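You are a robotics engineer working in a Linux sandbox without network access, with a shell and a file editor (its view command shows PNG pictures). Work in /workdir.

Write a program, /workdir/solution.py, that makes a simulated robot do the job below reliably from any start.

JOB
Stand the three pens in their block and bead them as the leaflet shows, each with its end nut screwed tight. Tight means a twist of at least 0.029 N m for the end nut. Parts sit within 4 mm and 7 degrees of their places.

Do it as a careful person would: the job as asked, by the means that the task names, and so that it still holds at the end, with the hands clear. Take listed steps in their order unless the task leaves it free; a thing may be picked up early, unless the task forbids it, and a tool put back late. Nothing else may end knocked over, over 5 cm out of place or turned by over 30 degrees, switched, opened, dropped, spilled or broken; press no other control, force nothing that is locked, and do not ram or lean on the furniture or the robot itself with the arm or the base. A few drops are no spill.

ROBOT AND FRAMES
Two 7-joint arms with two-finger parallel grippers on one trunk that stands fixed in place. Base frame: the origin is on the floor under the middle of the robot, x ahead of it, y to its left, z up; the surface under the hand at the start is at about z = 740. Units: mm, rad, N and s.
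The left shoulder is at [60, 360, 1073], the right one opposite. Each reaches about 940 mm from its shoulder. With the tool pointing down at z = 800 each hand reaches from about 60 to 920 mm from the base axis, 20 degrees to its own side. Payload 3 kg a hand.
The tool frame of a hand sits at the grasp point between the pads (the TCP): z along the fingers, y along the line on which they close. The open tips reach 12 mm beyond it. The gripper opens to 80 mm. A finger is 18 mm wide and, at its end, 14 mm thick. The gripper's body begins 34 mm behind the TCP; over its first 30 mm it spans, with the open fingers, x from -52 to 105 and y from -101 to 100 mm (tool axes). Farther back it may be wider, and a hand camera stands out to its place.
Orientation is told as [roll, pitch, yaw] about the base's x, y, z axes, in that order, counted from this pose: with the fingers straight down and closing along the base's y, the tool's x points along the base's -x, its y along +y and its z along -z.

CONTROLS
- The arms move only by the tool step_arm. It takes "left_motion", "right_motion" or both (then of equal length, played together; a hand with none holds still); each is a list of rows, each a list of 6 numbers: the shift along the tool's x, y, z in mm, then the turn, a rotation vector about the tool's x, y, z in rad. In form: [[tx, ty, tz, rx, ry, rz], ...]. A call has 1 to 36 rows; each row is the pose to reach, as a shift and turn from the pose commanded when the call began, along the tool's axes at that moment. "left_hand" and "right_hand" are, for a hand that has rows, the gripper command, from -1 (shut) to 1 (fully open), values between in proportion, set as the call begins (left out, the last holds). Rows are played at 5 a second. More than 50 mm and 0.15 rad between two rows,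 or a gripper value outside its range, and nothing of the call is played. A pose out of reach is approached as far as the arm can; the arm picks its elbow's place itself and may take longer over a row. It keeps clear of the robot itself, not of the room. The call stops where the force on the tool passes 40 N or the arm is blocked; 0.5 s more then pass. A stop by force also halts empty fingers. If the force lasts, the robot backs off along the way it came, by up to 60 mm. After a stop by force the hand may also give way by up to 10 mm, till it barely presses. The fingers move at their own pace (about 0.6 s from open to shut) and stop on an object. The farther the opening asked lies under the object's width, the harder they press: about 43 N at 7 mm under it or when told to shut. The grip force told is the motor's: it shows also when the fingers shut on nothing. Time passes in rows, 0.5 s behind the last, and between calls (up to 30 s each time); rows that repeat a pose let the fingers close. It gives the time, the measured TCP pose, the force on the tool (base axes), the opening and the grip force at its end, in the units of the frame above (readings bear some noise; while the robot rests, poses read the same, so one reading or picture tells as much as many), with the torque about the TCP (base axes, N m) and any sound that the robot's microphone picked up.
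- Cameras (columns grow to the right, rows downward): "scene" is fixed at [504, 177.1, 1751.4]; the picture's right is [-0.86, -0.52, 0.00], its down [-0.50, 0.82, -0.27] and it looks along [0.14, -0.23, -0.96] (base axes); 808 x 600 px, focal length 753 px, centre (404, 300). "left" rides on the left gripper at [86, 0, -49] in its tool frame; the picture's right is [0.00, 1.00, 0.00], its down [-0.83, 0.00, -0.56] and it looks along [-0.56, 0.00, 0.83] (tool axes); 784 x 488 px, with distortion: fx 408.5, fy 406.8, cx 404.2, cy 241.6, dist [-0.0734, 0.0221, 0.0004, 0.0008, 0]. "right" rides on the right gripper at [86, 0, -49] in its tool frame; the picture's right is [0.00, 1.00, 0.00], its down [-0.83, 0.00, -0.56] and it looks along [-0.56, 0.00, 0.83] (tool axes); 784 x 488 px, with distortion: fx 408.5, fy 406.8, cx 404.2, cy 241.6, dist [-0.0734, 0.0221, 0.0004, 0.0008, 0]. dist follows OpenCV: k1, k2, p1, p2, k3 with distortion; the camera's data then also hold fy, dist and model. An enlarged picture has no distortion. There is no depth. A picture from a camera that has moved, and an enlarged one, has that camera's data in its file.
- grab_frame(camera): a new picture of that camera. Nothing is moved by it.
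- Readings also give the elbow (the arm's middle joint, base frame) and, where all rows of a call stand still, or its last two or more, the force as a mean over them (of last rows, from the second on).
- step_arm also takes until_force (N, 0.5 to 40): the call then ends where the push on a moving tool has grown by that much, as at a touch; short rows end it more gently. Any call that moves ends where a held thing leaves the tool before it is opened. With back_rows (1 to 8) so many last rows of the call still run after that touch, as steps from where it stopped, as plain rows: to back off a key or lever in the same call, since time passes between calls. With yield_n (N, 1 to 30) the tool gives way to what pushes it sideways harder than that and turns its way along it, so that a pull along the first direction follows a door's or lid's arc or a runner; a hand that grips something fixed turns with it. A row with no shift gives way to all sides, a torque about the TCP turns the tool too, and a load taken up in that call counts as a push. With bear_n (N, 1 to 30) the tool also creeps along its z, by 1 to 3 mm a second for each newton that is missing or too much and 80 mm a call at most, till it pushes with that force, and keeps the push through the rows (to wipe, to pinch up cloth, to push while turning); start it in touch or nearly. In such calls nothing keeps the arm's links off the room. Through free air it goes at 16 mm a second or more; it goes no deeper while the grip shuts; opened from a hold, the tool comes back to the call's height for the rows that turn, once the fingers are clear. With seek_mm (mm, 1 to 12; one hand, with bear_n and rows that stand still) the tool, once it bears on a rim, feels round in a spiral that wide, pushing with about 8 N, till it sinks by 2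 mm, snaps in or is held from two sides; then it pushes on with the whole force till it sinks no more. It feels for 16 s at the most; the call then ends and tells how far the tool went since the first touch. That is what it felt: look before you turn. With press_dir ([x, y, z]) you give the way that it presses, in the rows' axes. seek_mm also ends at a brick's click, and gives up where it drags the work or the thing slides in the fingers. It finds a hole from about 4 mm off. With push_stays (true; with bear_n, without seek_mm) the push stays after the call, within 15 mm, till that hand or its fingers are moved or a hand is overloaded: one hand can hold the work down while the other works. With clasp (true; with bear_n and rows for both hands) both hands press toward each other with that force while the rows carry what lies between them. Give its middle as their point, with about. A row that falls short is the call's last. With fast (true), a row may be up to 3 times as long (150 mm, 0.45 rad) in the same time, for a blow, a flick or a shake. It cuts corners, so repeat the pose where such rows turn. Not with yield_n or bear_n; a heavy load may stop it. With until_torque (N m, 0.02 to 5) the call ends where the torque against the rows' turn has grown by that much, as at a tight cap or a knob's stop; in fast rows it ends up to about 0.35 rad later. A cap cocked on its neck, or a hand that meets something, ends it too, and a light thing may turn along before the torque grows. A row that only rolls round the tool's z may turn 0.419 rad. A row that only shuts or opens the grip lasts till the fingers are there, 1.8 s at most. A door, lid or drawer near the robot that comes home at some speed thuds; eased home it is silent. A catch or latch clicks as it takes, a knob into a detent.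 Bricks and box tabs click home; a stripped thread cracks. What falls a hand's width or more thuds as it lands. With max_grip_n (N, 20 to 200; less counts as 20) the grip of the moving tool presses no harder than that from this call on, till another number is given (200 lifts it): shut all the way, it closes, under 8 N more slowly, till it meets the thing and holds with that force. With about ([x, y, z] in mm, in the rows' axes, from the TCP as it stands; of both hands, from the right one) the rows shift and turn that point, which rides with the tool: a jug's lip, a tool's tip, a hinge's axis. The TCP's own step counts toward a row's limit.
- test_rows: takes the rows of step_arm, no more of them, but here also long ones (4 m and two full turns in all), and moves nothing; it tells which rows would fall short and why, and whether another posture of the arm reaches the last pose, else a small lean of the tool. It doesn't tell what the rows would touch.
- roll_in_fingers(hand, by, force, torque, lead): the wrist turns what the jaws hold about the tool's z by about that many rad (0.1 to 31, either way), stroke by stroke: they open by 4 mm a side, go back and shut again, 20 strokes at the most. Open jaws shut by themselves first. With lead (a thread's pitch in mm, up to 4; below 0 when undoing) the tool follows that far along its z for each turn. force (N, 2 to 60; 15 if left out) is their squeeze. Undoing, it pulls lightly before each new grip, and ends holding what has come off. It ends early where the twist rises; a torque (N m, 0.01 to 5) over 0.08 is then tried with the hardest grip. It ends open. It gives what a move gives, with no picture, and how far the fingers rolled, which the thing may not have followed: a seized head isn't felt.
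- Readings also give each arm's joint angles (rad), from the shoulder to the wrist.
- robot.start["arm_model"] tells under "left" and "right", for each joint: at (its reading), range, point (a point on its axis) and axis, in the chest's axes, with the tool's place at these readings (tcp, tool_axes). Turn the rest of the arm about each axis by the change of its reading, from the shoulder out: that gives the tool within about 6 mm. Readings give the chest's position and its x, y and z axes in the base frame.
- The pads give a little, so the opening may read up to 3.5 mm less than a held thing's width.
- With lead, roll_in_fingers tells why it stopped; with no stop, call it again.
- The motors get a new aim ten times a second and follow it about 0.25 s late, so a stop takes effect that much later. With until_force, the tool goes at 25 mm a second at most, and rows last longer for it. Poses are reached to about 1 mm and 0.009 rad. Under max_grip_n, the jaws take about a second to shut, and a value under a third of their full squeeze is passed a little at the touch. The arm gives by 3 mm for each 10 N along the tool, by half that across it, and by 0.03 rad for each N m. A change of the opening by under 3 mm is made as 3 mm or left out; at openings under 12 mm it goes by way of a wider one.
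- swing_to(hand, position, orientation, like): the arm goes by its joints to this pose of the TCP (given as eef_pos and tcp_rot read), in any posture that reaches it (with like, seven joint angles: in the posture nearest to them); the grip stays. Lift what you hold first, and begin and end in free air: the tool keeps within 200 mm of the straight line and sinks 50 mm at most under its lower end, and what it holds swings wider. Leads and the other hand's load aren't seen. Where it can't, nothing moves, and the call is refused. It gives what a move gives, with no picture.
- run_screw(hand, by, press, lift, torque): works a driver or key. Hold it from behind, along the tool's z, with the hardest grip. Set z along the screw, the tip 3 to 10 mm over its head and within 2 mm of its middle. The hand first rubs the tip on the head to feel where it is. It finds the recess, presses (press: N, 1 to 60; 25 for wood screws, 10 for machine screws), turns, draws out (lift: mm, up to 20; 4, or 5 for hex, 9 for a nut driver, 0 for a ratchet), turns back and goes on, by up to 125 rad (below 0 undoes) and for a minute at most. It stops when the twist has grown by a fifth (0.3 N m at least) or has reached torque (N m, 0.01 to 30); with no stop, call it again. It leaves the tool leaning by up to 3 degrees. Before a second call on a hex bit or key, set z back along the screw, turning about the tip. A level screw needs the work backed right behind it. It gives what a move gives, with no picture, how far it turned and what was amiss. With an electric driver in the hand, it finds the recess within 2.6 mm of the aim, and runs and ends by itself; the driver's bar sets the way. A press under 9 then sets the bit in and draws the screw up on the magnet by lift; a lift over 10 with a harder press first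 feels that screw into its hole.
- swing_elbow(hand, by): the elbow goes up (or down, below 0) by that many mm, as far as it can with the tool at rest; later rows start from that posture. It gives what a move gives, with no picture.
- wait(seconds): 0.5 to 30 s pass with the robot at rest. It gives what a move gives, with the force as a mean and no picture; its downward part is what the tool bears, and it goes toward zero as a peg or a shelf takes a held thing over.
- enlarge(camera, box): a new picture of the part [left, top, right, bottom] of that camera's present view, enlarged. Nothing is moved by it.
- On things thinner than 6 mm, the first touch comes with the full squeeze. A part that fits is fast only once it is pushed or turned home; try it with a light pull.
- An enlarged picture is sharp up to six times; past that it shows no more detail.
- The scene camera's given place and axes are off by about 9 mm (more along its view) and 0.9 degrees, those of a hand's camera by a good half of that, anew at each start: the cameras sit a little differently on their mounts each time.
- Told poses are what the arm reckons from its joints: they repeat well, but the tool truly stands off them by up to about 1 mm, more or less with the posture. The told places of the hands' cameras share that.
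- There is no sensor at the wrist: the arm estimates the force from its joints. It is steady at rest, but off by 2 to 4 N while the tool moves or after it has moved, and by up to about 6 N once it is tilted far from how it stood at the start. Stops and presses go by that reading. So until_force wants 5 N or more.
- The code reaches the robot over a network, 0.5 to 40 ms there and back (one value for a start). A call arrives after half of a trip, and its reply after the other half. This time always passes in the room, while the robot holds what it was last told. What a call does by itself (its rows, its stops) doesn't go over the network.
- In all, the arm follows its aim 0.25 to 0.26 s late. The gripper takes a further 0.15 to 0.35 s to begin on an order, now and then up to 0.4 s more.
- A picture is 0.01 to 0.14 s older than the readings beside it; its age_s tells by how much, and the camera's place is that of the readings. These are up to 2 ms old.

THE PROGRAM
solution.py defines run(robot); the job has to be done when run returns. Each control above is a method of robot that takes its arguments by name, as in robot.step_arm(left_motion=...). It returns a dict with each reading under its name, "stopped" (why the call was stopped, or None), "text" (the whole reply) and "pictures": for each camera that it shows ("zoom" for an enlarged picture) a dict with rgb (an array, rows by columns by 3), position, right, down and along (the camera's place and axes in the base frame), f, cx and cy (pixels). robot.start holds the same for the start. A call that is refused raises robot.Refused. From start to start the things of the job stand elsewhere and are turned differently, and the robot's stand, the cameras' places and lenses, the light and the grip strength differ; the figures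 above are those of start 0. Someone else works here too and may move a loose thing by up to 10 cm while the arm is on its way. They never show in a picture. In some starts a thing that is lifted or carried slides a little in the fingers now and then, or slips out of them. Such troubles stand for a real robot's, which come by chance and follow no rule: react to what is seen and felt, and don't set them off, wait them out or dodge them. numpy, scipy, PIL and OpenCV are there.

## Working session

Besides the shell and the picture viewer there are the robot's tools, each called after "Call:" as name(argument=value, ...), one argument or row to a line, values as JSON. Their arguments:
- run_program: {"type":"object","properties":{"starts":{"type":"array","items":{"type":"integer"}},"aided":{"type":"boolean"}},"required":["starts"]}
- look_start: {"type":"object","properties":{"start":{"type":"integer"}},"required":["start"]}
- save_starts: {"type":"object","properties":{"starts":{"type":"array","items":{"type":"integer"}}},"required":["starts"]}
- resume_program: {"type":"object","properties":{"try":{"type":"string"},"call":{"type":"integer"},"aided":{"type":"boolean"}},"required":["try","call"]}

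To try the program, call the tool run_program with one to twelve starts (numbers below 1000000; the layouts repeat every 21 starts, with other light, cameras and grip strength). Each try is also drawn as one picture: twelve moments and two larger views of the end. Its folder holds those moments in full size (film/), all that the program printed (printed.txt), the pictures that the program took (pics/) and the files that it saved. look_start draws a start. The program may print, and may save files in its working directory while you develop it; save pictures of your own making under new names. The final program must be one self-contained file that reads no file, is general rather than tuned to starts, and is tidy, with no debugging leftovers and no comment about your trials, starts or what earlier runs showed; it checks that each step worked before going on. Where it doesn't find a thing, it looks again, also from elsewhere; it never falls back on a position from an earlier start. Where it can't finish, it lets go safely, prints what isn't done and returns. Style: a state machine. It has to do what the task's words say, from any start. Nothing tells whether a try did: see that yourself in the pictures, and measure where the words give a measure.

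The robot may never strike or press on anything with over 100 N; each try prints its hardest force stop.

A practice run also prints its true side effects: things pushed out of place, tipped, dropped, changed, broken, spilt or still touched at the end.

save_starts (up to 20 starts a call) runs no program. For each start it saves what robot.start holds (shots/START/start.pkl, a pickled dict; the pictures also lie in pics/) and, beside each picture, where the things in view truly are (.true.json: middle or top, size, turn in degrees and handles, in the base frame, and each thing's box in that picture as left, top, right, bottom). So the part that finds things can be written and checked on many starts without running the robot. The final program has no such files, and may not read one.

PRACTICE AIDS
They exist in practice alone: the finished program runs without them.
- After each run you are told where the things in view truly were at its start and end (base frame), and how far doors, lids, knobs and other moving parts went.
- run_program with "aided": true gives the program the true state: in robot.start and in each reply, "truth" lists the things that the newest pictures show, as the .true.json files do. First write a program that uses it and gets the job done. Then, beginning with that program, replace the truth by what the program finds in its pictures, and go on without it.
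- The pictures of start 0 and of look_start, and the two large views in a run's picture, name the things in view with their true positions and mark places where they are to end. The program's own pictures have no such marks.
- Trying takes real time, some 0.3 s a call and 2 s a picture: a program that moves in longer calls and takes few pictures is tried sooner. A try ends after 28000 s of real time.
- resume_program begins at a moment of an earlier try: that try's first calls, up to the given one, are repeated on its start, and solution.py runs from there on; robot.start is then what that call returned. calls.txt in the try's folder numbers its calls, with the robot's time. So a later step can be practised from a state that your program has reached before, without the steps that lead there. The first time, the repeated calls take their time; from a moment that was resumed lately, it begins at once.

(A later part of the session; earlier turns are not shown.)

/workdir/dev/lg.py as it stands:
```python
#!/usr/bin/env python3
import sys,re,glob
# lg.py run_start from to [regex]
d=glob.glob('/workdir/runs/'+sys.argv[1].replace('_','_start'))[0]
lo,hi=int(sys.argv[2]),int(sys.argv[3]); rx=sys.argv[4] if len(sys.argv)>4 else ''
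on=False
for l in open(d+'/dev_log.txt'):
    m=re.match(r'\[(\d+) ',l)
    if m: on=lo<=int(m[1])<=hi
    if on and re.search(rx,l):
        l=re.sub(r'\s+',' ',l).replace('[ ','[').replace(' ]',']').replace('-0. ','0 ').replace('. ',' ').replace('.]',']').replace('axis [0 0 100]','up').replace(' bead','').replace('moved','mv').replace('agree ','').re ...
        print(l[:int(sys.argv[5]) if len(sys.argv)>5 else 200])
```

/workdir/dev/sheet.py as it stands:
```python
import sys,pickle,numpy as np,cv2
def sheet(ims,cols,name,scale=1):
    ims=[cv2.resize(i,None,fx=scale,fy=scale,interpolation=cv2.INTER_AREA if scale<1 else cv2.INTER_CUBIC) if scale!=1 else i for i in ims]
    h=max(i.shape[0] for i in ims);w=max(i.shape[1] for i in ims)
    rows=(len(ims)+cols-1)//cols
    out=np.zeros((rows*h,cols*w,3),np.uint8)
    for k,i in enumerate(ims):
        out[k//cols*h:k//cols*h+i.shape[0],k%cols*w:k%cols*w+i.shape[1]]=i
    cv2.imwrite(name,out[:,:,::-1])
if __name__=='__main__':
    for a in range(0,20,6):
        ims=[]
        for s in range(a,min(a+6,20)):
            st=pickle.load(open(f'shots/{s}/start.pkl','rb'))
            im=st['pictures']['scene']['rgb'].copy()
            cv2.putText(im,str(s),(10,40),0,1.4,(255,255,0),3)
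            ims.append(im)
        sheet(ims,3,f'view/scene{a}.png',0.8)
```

View /workdir/view/a.png

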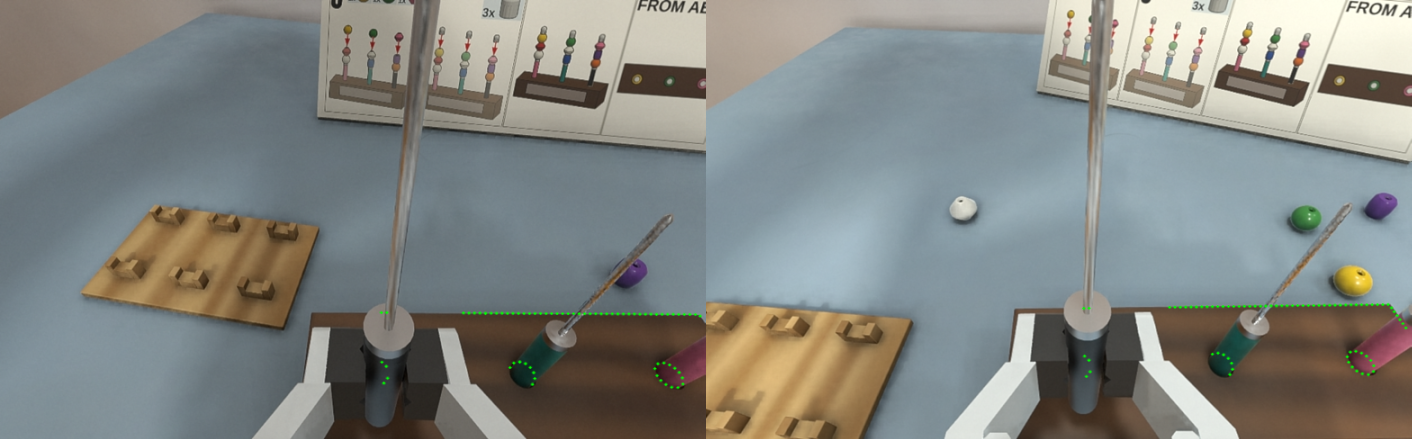

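```bash
cd /workdir && python3 dev/lg.py 042_63 595 800 'fetch|STOP|SETB|grip|black|SOUND|recover' 175 | head -50; python3 dev/rv.py 042_start63 2 0.8 $(grep -m1 -A3 "fetch black pen left \[7[3-9]" runs/042_start63/dev_log.txt | head -0; echo 1) >/dev/null 2>&1
```

```text
[595 875s] SETBACK the block is not where it was 
[595 875s] recover 
[600 884s] STOP step_arm stopped in row 4 (left hand): the held thing left the tool; the commanded pose is now the measured one [704.9 290.9 935.6] 
[600 884s] SOUND heard: thud 
[600 884s] SETBACK the left arm did not get to [705 291 935]: stopped in row 4 (left hand): the held thing left the tool; the commanded pose is now the measured one 
[600 884s] recover 
[650 954s] loc 2 [737.5 267 752.6] mv [1.7 -0.9 4.7] axis [93.5 -34.4 -8.3] 0.72 | black pen err [0.5 0 0.6] t 95 
[650 954s] loc 2 [697.5 281.6 755] mv [5.6 -2.1 -1.9] axis [-94.1 33.7 3.9] 0.34 | black pen err [-39.5 14.6 3] t 95 
[650 954s] fetch black pen left [723.4 272.1 763.6] [-20.2 -16.7] off [-54.3 0 21.5] 
[655 969s] loc 1 [737.5 267 752.6] mv [0 0 0] axis [93.5 -34.4 -8.3] 0.75 | black pen err [0.5 0 0.6] t 95 
[657 971s] STOP step_arm stopped in row 1 (left hand): until_force [724.1 272.2 773.1] 
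[657 971s] SETBACK the fingers did not get hold of the black pen 
[657 971s] recover 
[707 1038s] loc 2 [735.1 269.1 750.6] mv [-0.3 2.9 -2.7] axis [93.1 -36.6 -0.9] 0.62 | black pen err [-1.9 2.1 -1.4] t 95 
[707 1038s] loc 2 [690.5 284.3 756] mv [-1.4 0.5 -0.6] axis [-94 33.8 3.6] 0.32 | black pen err [-46.5 17.3 4] t 95 
[707 1038s] fetch black pen left [712.7 277.9 755.2] [-21.5 -12.5] off [-47.5 0 14.5] 
[713 1054s] STOP step_arm stopped in row 1 (left hand): until_force [713.6 277.7 773.4] 
[713 1054s] SETBACK the fingers did not get hold of the black pen 
[713 1054s] recover 
[763 1120s] loc 2 [743.7 273.6 753] mv [-1.8 1 -1] axis [91 -41.5 -0] 0.66 | black pen err [-4.3 2.6 2] t 90 
[763 1120s] loc 2 [703.3 292.2 752.7] mv [0.7 0.6 -0.9] axis [-90.8 41.8 -0.5] 0.41 | black pen err [-44.7 21.2 1.7] t 90 
[763 1120s] fetch black pen left [737 276.7 763.1] [-24.5 -12] off [-62.5 0 23.7] 
[768 1134s] loc 1 [749.4 271.3 752.9] mv [5.6 -2.3 -0] axis [91 -41.5 -0] 0.76 | black pen err [1.4 0.3 1.9] t 90 
[770 1137s] STOP step_arm stopped in row 1 (left hand): until_force [743.8 274 772.7] 
[770 1137s] SETBACK the fingers did not get hold of the black pen 
[770 1137s] recover 
```

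```bash
cd /workdir && python3 dev/rv.py 042_start63 2 0.8 650:2 763:2
```

```text
(no output)
```

View /workdir/view/a.png

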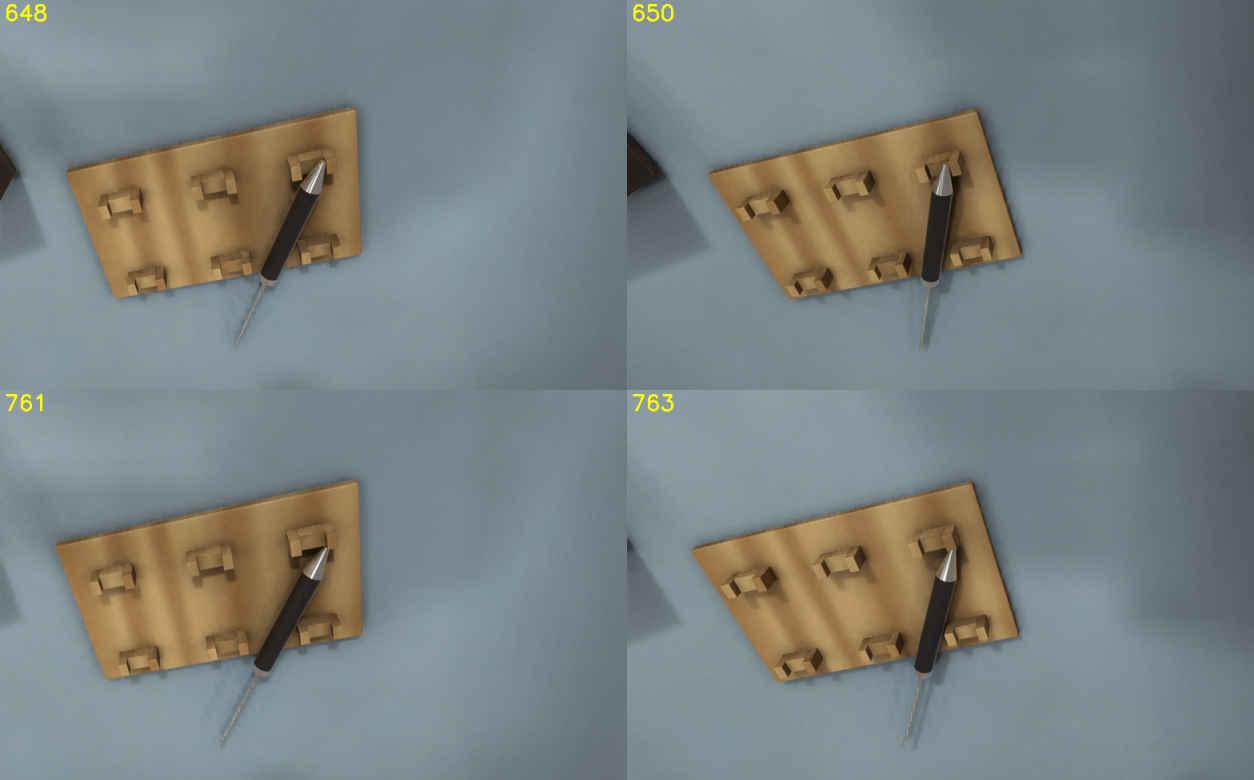

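```bash
cd /workdir && for s in 66 74 81; do echo == $s; grep -B5 SETBACK runs/042_start$s/dev_log.txt | sed 's/  */ /g; s/the commanded pose is now the measured one//; s/axis \[ *0. 0. 100.\]//' | cut -c1-165; done
```

```text
== 66
[327 480s] lift 
[328 480s] locate 1 [854.1 312.1 762.2] moved [ 1. -0.1 1.9] axis [ 96.7 -25.6 -1.3] agree 0.79 | teal pen err [19.1 -4.9 3.2] tilt 90
[330 481s] locate 1 [854.5 312.3 791.8] moved [0.1 0. 1.1] axis [ 96.6 -25.8 -1.2] agree 0.80 | teal pen err [18.5 -4.7 2.8] tilt 90
[330 481s] insert teal pen left [819.6 321. 762.4] [-14.8 -6. ] off [-55. -0.2 5.9]
[333 486s] STOP step_arm stopped in row 1 (left hand): the held thing left the tool;  [659.5 440.2 818.9]
[333 486s] SETBACK the left arm did not get to [660. 440. 870.]: stopped in row 1 (left hand): the held thing left the tool; 
--
[389 565s] find_parts 
[389 565s] choose 
[389 565s] fetch teal pen left [660.1 439.7 755.1] [ 47.9 -11.5] off [-54.7 -0. 21.9]
[396 582s] locate 1 [672.6 452.9 745.1] moved [ 2.2 1.7 -0. ] axis [67.1 74.2 0.9] agree 0.81 | teal pen err [ 0.6 -1.1 0.1] tilt 90
[401 588s] grip 0.0
[401 588s] SETBACK the fingers did not get hold of the teal pen
--
[461 680s] locate 1 [734.6 518.3 746.8] moved [ 0.3 0.3 -0. ] axis [66.4 74.8 -1. ] agree 0.81 | teal pen err [0.6 0.3 1.8] tilt 90
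[466 686s] grip 10.1
[466 686s] lift 
[467 686s] locate 1 [746.9 532.5 747.9] moved [0.9 0.9 1.5] axis [66.4 74.8 -1.2] agree 0.80 | teal pen err [12.9 14.5 1.9] tilt 90
[468 687s] STOP step_arm stopped in row 4 (left hand): the held thing left the tool;  [719. 501. 785.]
[468 687s] SETBACK the left arm did not get to [719. 501. 785.]: stopped in row 4 (left hand): the held thing left the tool; 
--
[604 898s] locate 1 [ 599.7 -299.8 749.8] moved [0. 0. 0.1] axis [ -0. 0. 100.] agree 0.92 | white round bead err [-0.3 0.2 -0.2] tilt 0
[609 904s] grip 20.0
[609 904s] lift 
[610 904s] locate 1 [ 599.6 -300.4 749.9] moved [-0. -0. 0.1] axis [ -0.1 -0. 100. ] agree 0.73 | white round bead err [-0.4 -0.4 -0.1] tilt 0
[612 906s] locate 1 [ 599.2 -300.3 771. ] moved [-0. 0. -8.6] axis [12.1 -0. 99.3] agree 0.43 | white round bead err [ 5.2 -0.3 -4. ] tilt 17
[612 906s] SETBACK the white round bead does not sit well in the fingers
== 74
[196 286s] locate 1 [639.5 15.7 763.3] moved [-0.5 0.3 -0. ] axis [ -0. -0. 100.] agree 0.96 | pen block err [-0.5 -0.3 0.3] tilt 0
[200 293s] grip 63.9
[200 293s] lift 
[201 294s] set_down pen block left [639.5 15.8 776.3] [68.3 0.1] off [-0.2 0. 36.2]
[203 296s] STOP step_arm stopped in row 4 (left hand): the held thing left the tool;  [648.6 26.1 821.5]
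[203 296s] SETBACK the left arm did not get to [648. 26. 821.]: stopped in row 4 (left hand): the held thing left the tool; 
--
[389 548s] locate 1 [620.2 132.4 932.9] moved [ 0. -0. 0.4] axis [ 0.7 -2.4 100. ] agree 0.60 | white round bead err [-0.8 0.4 -0.1] tilt 19
[394 556s] STOP step_arm stopped in row 3 (right hand): until_force [642.6 94. 909.2]
[401 560s] locate 2 [642.2 93.8 841.8] moved [-1. 1.2 0.5] axis [ 0.2 -0.3 100. ] agree 0.82 | pink pen err [-0.8 0.8 19.8] tilt 0
[402 560s] locate 1 [620.6 132.8 934.1] moved [ 0. -0. 0.5] axis [ 2.5 -2.6 99.9] agree 0.59 | white round bead err [-1.4 0.8 -0.9] tilt 19
[407 567s] STOP step_arm stopped in row 4 (right hand): until_force [642.3 94.4 909.2]
[409 568s] SETBACK the white round bead does not go onto the rod
== 81
[276 402s] choose 
[276 402s] fetch pen block left [727.2 195. 775.6] [94.3 0. ] off [ 0. 0. 36.]
[282 416s] fit 1 [727.2 195.4 739.5] moved [ 0. 0.4 -0.1] az -85.7 share 0.90 
[282 416s] locate 1 [727.2 195.4 762.7] moved [ 0. 0.4 -0.1] axis [ -0. -0. 100.] agree 0.93 | pen block err [ 0.2 0.4 -0.3] tilt 0
[284 419s] STOP step_arm stopped in row 1 (left hand): until_force [728.1 194.7 797.7]
[284 419s] SETBACK the fingers did not get hold of the pen block
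```

```bash
cd /workdir && wc -l src/*.py && cat src/a_base.py src/b_arm.py
```

```text
   89 src/a_base.py
  227 src/b_arm.py
  172 src/c_view.py
   99 src/d_shapes.py
  102 src/e_survey.py
  491 src/f_table.py
  624 src/g_job.py
 1804 total
"""Stands three pens in their block, beads them as the leaflet shows and screws their end nuts tight.

Lengths are in mm in the robot's base frame. Azimuths and tilts are in degrees, other angles in rad.
"""
import copy
import itertools

import cv2
import numpy as np
from scipy.spatial.transform import Rotation

UP = np.array([0.0, 0.0, 1.0])
TABLE = 740.0


class Setback(Exception):
    """A step did not work out; the state machine looks again and retries."""


class OutOfSight(Setback):
    """No hand can bring its camera to look at a place."""


# ---------------------------------------------------------------------------------------------- geometry

def norm(v):
    return np.linalg.norm(v, axis=-1)


def unit(v):
    return v / norm(v)[..., None]


def turn(vector):
    """Rotation matrix of a rotation vector."""
    return cv2.Rodrigues(np.asarray(vector, float))[0]


def turn_between(first, second):
    """Rotation vector from one orientation to another, in the axes of the first."""
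    return Rotation.from_matrix(first.T @ second).as_rotvec()


def heading(azimuth):
    return np.array([np.cos(np.radians(azimuth)), np.sin(np.radians(azimuth)), 0.0])


def azimuth_of(v):
    return np.degrees(np.arctan2(v[1], v[0]))


def wrapped(degrees):
    return (degrees + 180) % 360 - 180


def at_height(point, z):
    return np.array([point[0], point[1], z])


def tool(azimuth, tilt=0.0):
    """Tool axes with the camera's side toward the azimuth and the fingers leaning that way by the tilt."""
    return turn(UP * np.radians(azimuth)) @ turn([0, -np.radians(tilt), 0]) @ np.diag([1.0, -1.0, -1.0])


def attitude(R):
    """The azimuth and tilt of tool axes."""
    return azimuth_of(R[:, 1]) + 90, np.degrees(np.arctan2(R[2, 0], -R[2, 2]))


def is_level(R):
    """Whether tool axes have the fingers nearer to level than to pointing down."""
    return R[2, 2] > -0.5


def distance_to_line(points, start, end):
    """Distances from points to a stretch of line."""
    share = np.clip((points - start) @ (end - start) / (norm(end - start) ** 2 + 1e-9), 0, 1)
    return norm(points - start - share[..., None] * (end - start))


def spin(axis, angles):
    """Stack of rotation matrices about the y (1) or z (2) axis."""
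    i, j = (axis + 1) % 3, (axis + 2) % 3
    out = np.zeros((len(angles), 3, 3))
    out[:, axis, axis] = 1
    out[:, i, i] = out[:, j, j] = np.cos(angles)
    out[:, j, i], out[:, i, j] = np.sin(angles), -np.sin(angles)
    return out


# -------------------------------------------------------------------------------------------------- arms

LEVEL = tool(180)                                   # the orientation that reads as [0, 0, 0]
UPPER_ARM = np.array([82.5, 0.0, 316.0])            # link vectors: shoulder to elbow, elbow to wrist, wrist to TCP
FOREARM = np.array([-82.5, 0.0, 384.0])
WRIST_TO_TCP = np.array([-88.0, 0.0, 207.0])
CAMERA_PLACE = np.array([86.0, 0.0, -49.0])         # nominal camera mount in the tool frame
CAMERA_AXES = unit(np.array([[0, 1, 0], [-0.827, 0, -0.562], [-0.562, 0, 0.827]])).T
MOUNT_SPREAD = np.array([6, 6, 10, 0.015, 0.015, 0.015, 0.005])
SAFE_Z, SWING_Z = 935.0, 1020.0                     # TCP heights for straight moves and for swings over the pens


class Arm:
    """One arm: its latest readings, its postures and its moves."""

    def __init__(self, robot, side):
        model = robot.start["arm_model"][side]
        self.robot, self.side = robot, side
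        self.sign = 1 if side == "left" else -1
        self.limits = np.array(model["range"])
        self.shoulder = np.add(robot.start["chest position"], model["point"][0])
        self.home = np.array([480.0, self.sign * 480.0, 1050.0])
        self.mount = np.zeros(7)                    # true camera against the told one: shift, turn and focal length
        self.gains = np.ones(3)                     # its camera's colour balance
        self.calibrated = False
        self.load = None                            # the Grasp with which it carries something
        self.shunned = []                           # poses that it failed to get to
        self.read(robot.start)

    def read(self, reply):
        self.p = np.array(reply[self.side + "_eef_pos"])
        self.R = Rotation.from_euler("xyz", reply[self.side + "_tcp_rot"]).as_matrix() @ LEVEL
        self.joints = np.array(reply[self.side + "_joint angles"])
        self.width = reply[self.side + "_gripper_width"]
        return reply

    def postures(self, p, R):
        """All postures for a tool pose: rows of seven joint angles, the elbow and the wrist."""
        q7 = np.linspace(*self.limits[6], 160)
        r6 = R @ spin(2, self.sign * q7)
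        wrist = p - r6 @ WRIST_TO_TCP
        span = wrist - self.shoulder
        upper, fore = norm(UPPER_ARM), norm(FOREARM)
        cosine = (norm(span) ** 2 - upper ** 2 - fore ** 2) / (2 * upper * fore)
        q4 = np.arccos(UPPER_ARM @ FOREARM / upper / fore) + np.arccos(np.clip(cosine, -1, 1))
        span4 = spin(1, -q4) @ UPPER_ARM + FOREARM
        span6 = np.einsum("nji,nj->ni", r6, span)
        ratio = span4[:, 2] / np.hypot(span6[:, 0], span6[:, 2])
        solvable = (np.abs(cosine) < 1) & (np.abs(ratio) < 1)
        found = []
        for flip in (1, -1):
            q6 = np.arctan2(-span6[:, 0], span6[:, 2]) + flip * np.arccos(np.clip(ratio, -1, 1))
            q6 = (q6 + np.pi / 2) % (2 * np.pi) - np.pi / 2
            span5 = np.einsum("nij,nj->ni", spin(1, q6), span6)
            q5 = np.arctan2(-span5[:, 1] * span4[:, 0], span5[:, 0] * span4[:, 0])
            r3 = r6 @ spin(1, -q6) @ spin(2, -q5) @ spin(1, -q4)
            for lean in (1, -1):
                q1 = np.arctan2(lean * r3[:, 1, 2], lean * r3[:, 0, 2])
                q2 = lean * np.arccos(np.clip(r3[:, 2, 2], -1, 1))
                q3 = np.arctan2(lean * r3[:, 2, 1], -lean * r3[:, 2, 0])
                mirror = -self.sign
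                found.append(np.c_[mirror * q1, q2, mirror * q3, q4, mirror * q5, q6, q7,
                                   self.shoulder + r3 @ UPPER_ARM, wrist][solvable])
        return np.vstack(found)

    def posture(self, p, R, near=None):
        """The easiest posture for a tool pose (or the one nearest to a given one) and its strain, or None."""
        rows = self.postures(p, R)
        room = np.minimum(rows[:, :7] - self.limits[:, 0], self.limits[:, 1] - rows[:, :7])
        room[:, 3] = np.minimum(room[:, 3], rows[:, 3] - 0.56)
        usable = (room.min(axis=1) > 0.08) & (rows[:, 9] > self.shoulder[2] - 30)
        usable &= (np.abs(rows[:, 4]) < 1.9) | is_level(R)      # the wrist flips over only for a level hand
        if not usable.any():
            return None, np.inf
        rows, room = rows[usable], room[usable]
        strain = rows[:, 2] ** 2 + 0.3 * rows[:, 4] ** 2 + (0.1 / room).sum(axis=1)
        best = np.argmin(strain if near is None else norm(rows[:, :7] - near[:7]))
        return rows[best], strain[best]

    def links(self, p, R, posture):
        """The middle lines of the arm's thick parts, from the hand's flange to the elbow."""
        axes = R @ turn([0, 0, self.sign * posture[6]]) @ turn([0, -posture[5], 0])
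        wrist, along, bulge = posture[10:13], axes[:, 2], -self.sign * 75 * axes[:, 1]
        flange = p - WRIST_TO_TCP[2] * R[:, 2]
        return [(p - 150 * R[:, 2], flange), (flange, wrist), (wrist, wrist - FOREARM[2] * along),
                (wrist, wrist + bulge), (wrist + bulge, wrist - 250 * along)]

    def play(self, rows, opening=None, **options):
        options[self.side + "_motion"] = np.asarray(rows, float).tolist()
        if opening is not None:
            options[self.side + "_hand"] = float(np.clip(opening / 40 - 1, -1, 1))
        return self.read(self.robot.step_arm(**options))["stopped"]

    def move(self, p, R=None, pace=40.0, rest=0, **options):
        """Straight move to a pose, at so many mm a row. Returns why it was stopped, or None."""
        while True:
            way = np.r_[self.R.T @ (p - self.p), np.zeros(3) if R is None else turn_between(self.R, R)]
            count = int(max(norm(way[:3]) / pace, norm(way[3:]) / 0.14)) + 1
            shares = np.r_[np.arange(1, count + 1) / count, np.ones(rest)]
            stopped = self.play(np.outer(shares[:36], way), **options)
            if stopped or len(shares) <= 36:
                return stopped

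    def is_at(self, p, R):
        return norm(self.p - p) < 4 and norm(turn_between(self.R, R)) < 0.04

    def go(self, p, R=None, **options):
        """A move through free air, which has to arrive."""
        R = self.R if R is None else R
        stopped = self.move(p, R, **options)
        if not stopped and not self.is_at(p, R):
            stopped = self.move(p, R, rest=2)
        if stopped or not self.is_at(p, R):
            self.shunned += [] if stopped and self.load else [(p, R)]
            raise Setback(f"the {self.side} arm did not get to {np.round(p)}: {stopped or 'it fell short'}")

    def settle(self, p):
        """Takes out what is left of the position error."""
        for tolerance in (0.3, 0.5, 0.9):
            if norm(self.p - p) > tolerance:
                self.go(p, rest=1)

    def grip(self, opening, **options):
        if abs(self.width - opening) > 3:
            self.play(np.zeros((2, 6)), opening, **options)

    def roll(self, angle):
        """Turns the tool about its own z."""
        count = int(abs(angle) / 0.41) + 1
        if self.play(np.outer(np.arange(1, count + 1) / count, [0, 0, 0, 0, 0, angle])):
            raise Setback(f"the {self.side} wrist was stopped in its turn")

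    def aloft(self, p, R, back=0):
        """A position at swinging height where the elbow is well bent: over p or nearer to the shoulder."""
        for nearer in range(back, back + 200, 15):
            high = at_height(p - nearer * heading(azimuth_of(p - self.shoulder)), max(p[2], SWING_Z))
            posture = self.posture(high, R)[0]
            if posture is not None and posture[3] > 1.1:
                return high
        return at_height(p, max(p[2], SWING_Z))

    def swing(self, p, R):
        """Goes to a pose by the joints. Returns False where the robot finds no way."""
        posture = self.posture(p, R)[0]
        if posture is None:
            return False
        angles = Rotation.from_matrix(R @ LEVEL.T).as_euler("xyz")
        try:
            reply = self.read(self.robot.swing_to(hand=self.side, position=p.tolist(), orientation=angles.tolist(),
                                                  like=posture[:7].tolist()))
        except self.robot.Refused:
            return False
        if reply["stopped"]:
            raise Setback(f"the {self.side} arm was stopped in its swing: {reply['stopped']}")
        return True

    def rise(self):
        if self.p[2] < SAFE_Z - 2:
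            self.go(at_height(self.p, SAFE_Z))

    def travel(self, p, R):
        """Goes up, swings by the joints and comes down on a pose."""
        goal = self.posture(p, R)[0]
        if goal is None:
            raise Setback(f"the {self.side} arm can't reach {np.round(p)}")
        self.rise()
        if np.abs(goal[:7] - self.joints).max() > 0.7:
            if self.p[2] < SWING_Z - 5:
                self.go(self.aloft(self.p, self.R))
            if not any(self.swing(self.aloft(p, R, back), R) for back in (0, 70)):
                halfway = np.array([560.0, self.sign * 200.0, SWING_Z + 30])
                self.swing(halfway, self.R)
                if not any(self.swing(place, R) for place in (halfway, self.home)):
                    raise Setback(f"the {self.side} arm finds no way to {np.round(p)}")
                self.swing(self.aloft(p, R, 30), R)
        if p[2] < SAFE_Z and norm(self.p[:2] - p[:2]) + 100 * norm(turn_between(self.R, R)) > 6:
            self.go(at_height(p, SAFE_Z), R)
        self.go(p, R, rest=1)

    def courses(self, p, R):
        """Lists of poses that lead to a pose, turning on the way, last or first, the way the wrist has room for."""
        start, goal = at_height(self.p, p[2]), self.posture(p, R)[0]
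        (azimuth, tilt), (last_azimuth, last_tilt) = attitude(self.R), attitude(R)
        about = azimuth_of(p - self.shoulder) - azimuth_of(start - self.shoulder)
        about += 0 if goal is None else self.sign * np.degrees(goal[6] - self.joints[6])
        about += wrapped(last_azimuth - azimuth - about)
        shares = np.linspace(0, 1, int(abs(about) / 70) + 2)
        turns = [tool(azimuth + share * about, tilt + share * (last_tilt - tilt)) for share in shares]
        yield [(start + share * (p - start), Q) for share, Q in zip(shares, turns)]
        yield [(start, turns[0])] + [(p, Q) for Q in turns]
        yield [(start, Q) for Q in turns] + [(p, R)]

    def park(self):
        if norm(self.p - self.home) > 20:
            self.travel(self.home, LEVEL)

    def aim(self, target, R, distance):
        """TCP position from which the camera looks straight at a target."""
        return target - R @ (CAMERA_PLACE + distance * CAMERA_AXES[:, 2])

    def look(self, points=None, margin=12.0):
        """An undistorted picture: the whole view, or enlarged around some points."""
        size = np.array(self.robot.start["pictures"][self.side]["rgb"].shape[1::-1])
        low, high = np.zeros(2), size
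        if points is not None:
            lens = self.robot.start["pictures"][self.side]
            seen = (np.atleast_2d(points) - self.p - self.R @ (CAMERA_PLACE + CAMERA_AXES @ self.mount[:3]))
            seen = seen @ self.R @ CAMERA_AXES @ turn(self.mount[3:6])
            depth = np.maximum(seen[:, 2:], 20)
            slope = seen[:, :2] / depth
            slope *= 1 + lens["dist"][0] * np.minimum(norm(slope)[:, None], 1.2) ** 2
            corners = np.r_[slope - margin / depth, slope + margin / depth] * lens["f"] + [lens["cx"], lens["cy"]]
            half = size / 2 * np.clip((np.ptp(corners, axis=0) / size).max(), 1 / 6, 1)
            middle = np.clip((corners.min(axis=0) + corners.max(axis=0)) / 2, half, size - half)
            low, high = middle - half, middle + half
        reply = self.robot.enlarge(camera=self.side, box=[int(v) for v in (*low, *high)])
        return View(reply["pictures"]["zoom"], self)

    def stereo(self, p, R, baseline, points, margin=12.0):
        """Two pictures of some points, from both sides of a pose."""
        views = []
        for side in (-1, 1):
            if norm(self.p - p - side * baseline * R[:, 1]) > 3:
                self.go(p + side * baseline * R[:, 1], R, rest=1)
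            views.append(self.look(points, margin))
        return views
```

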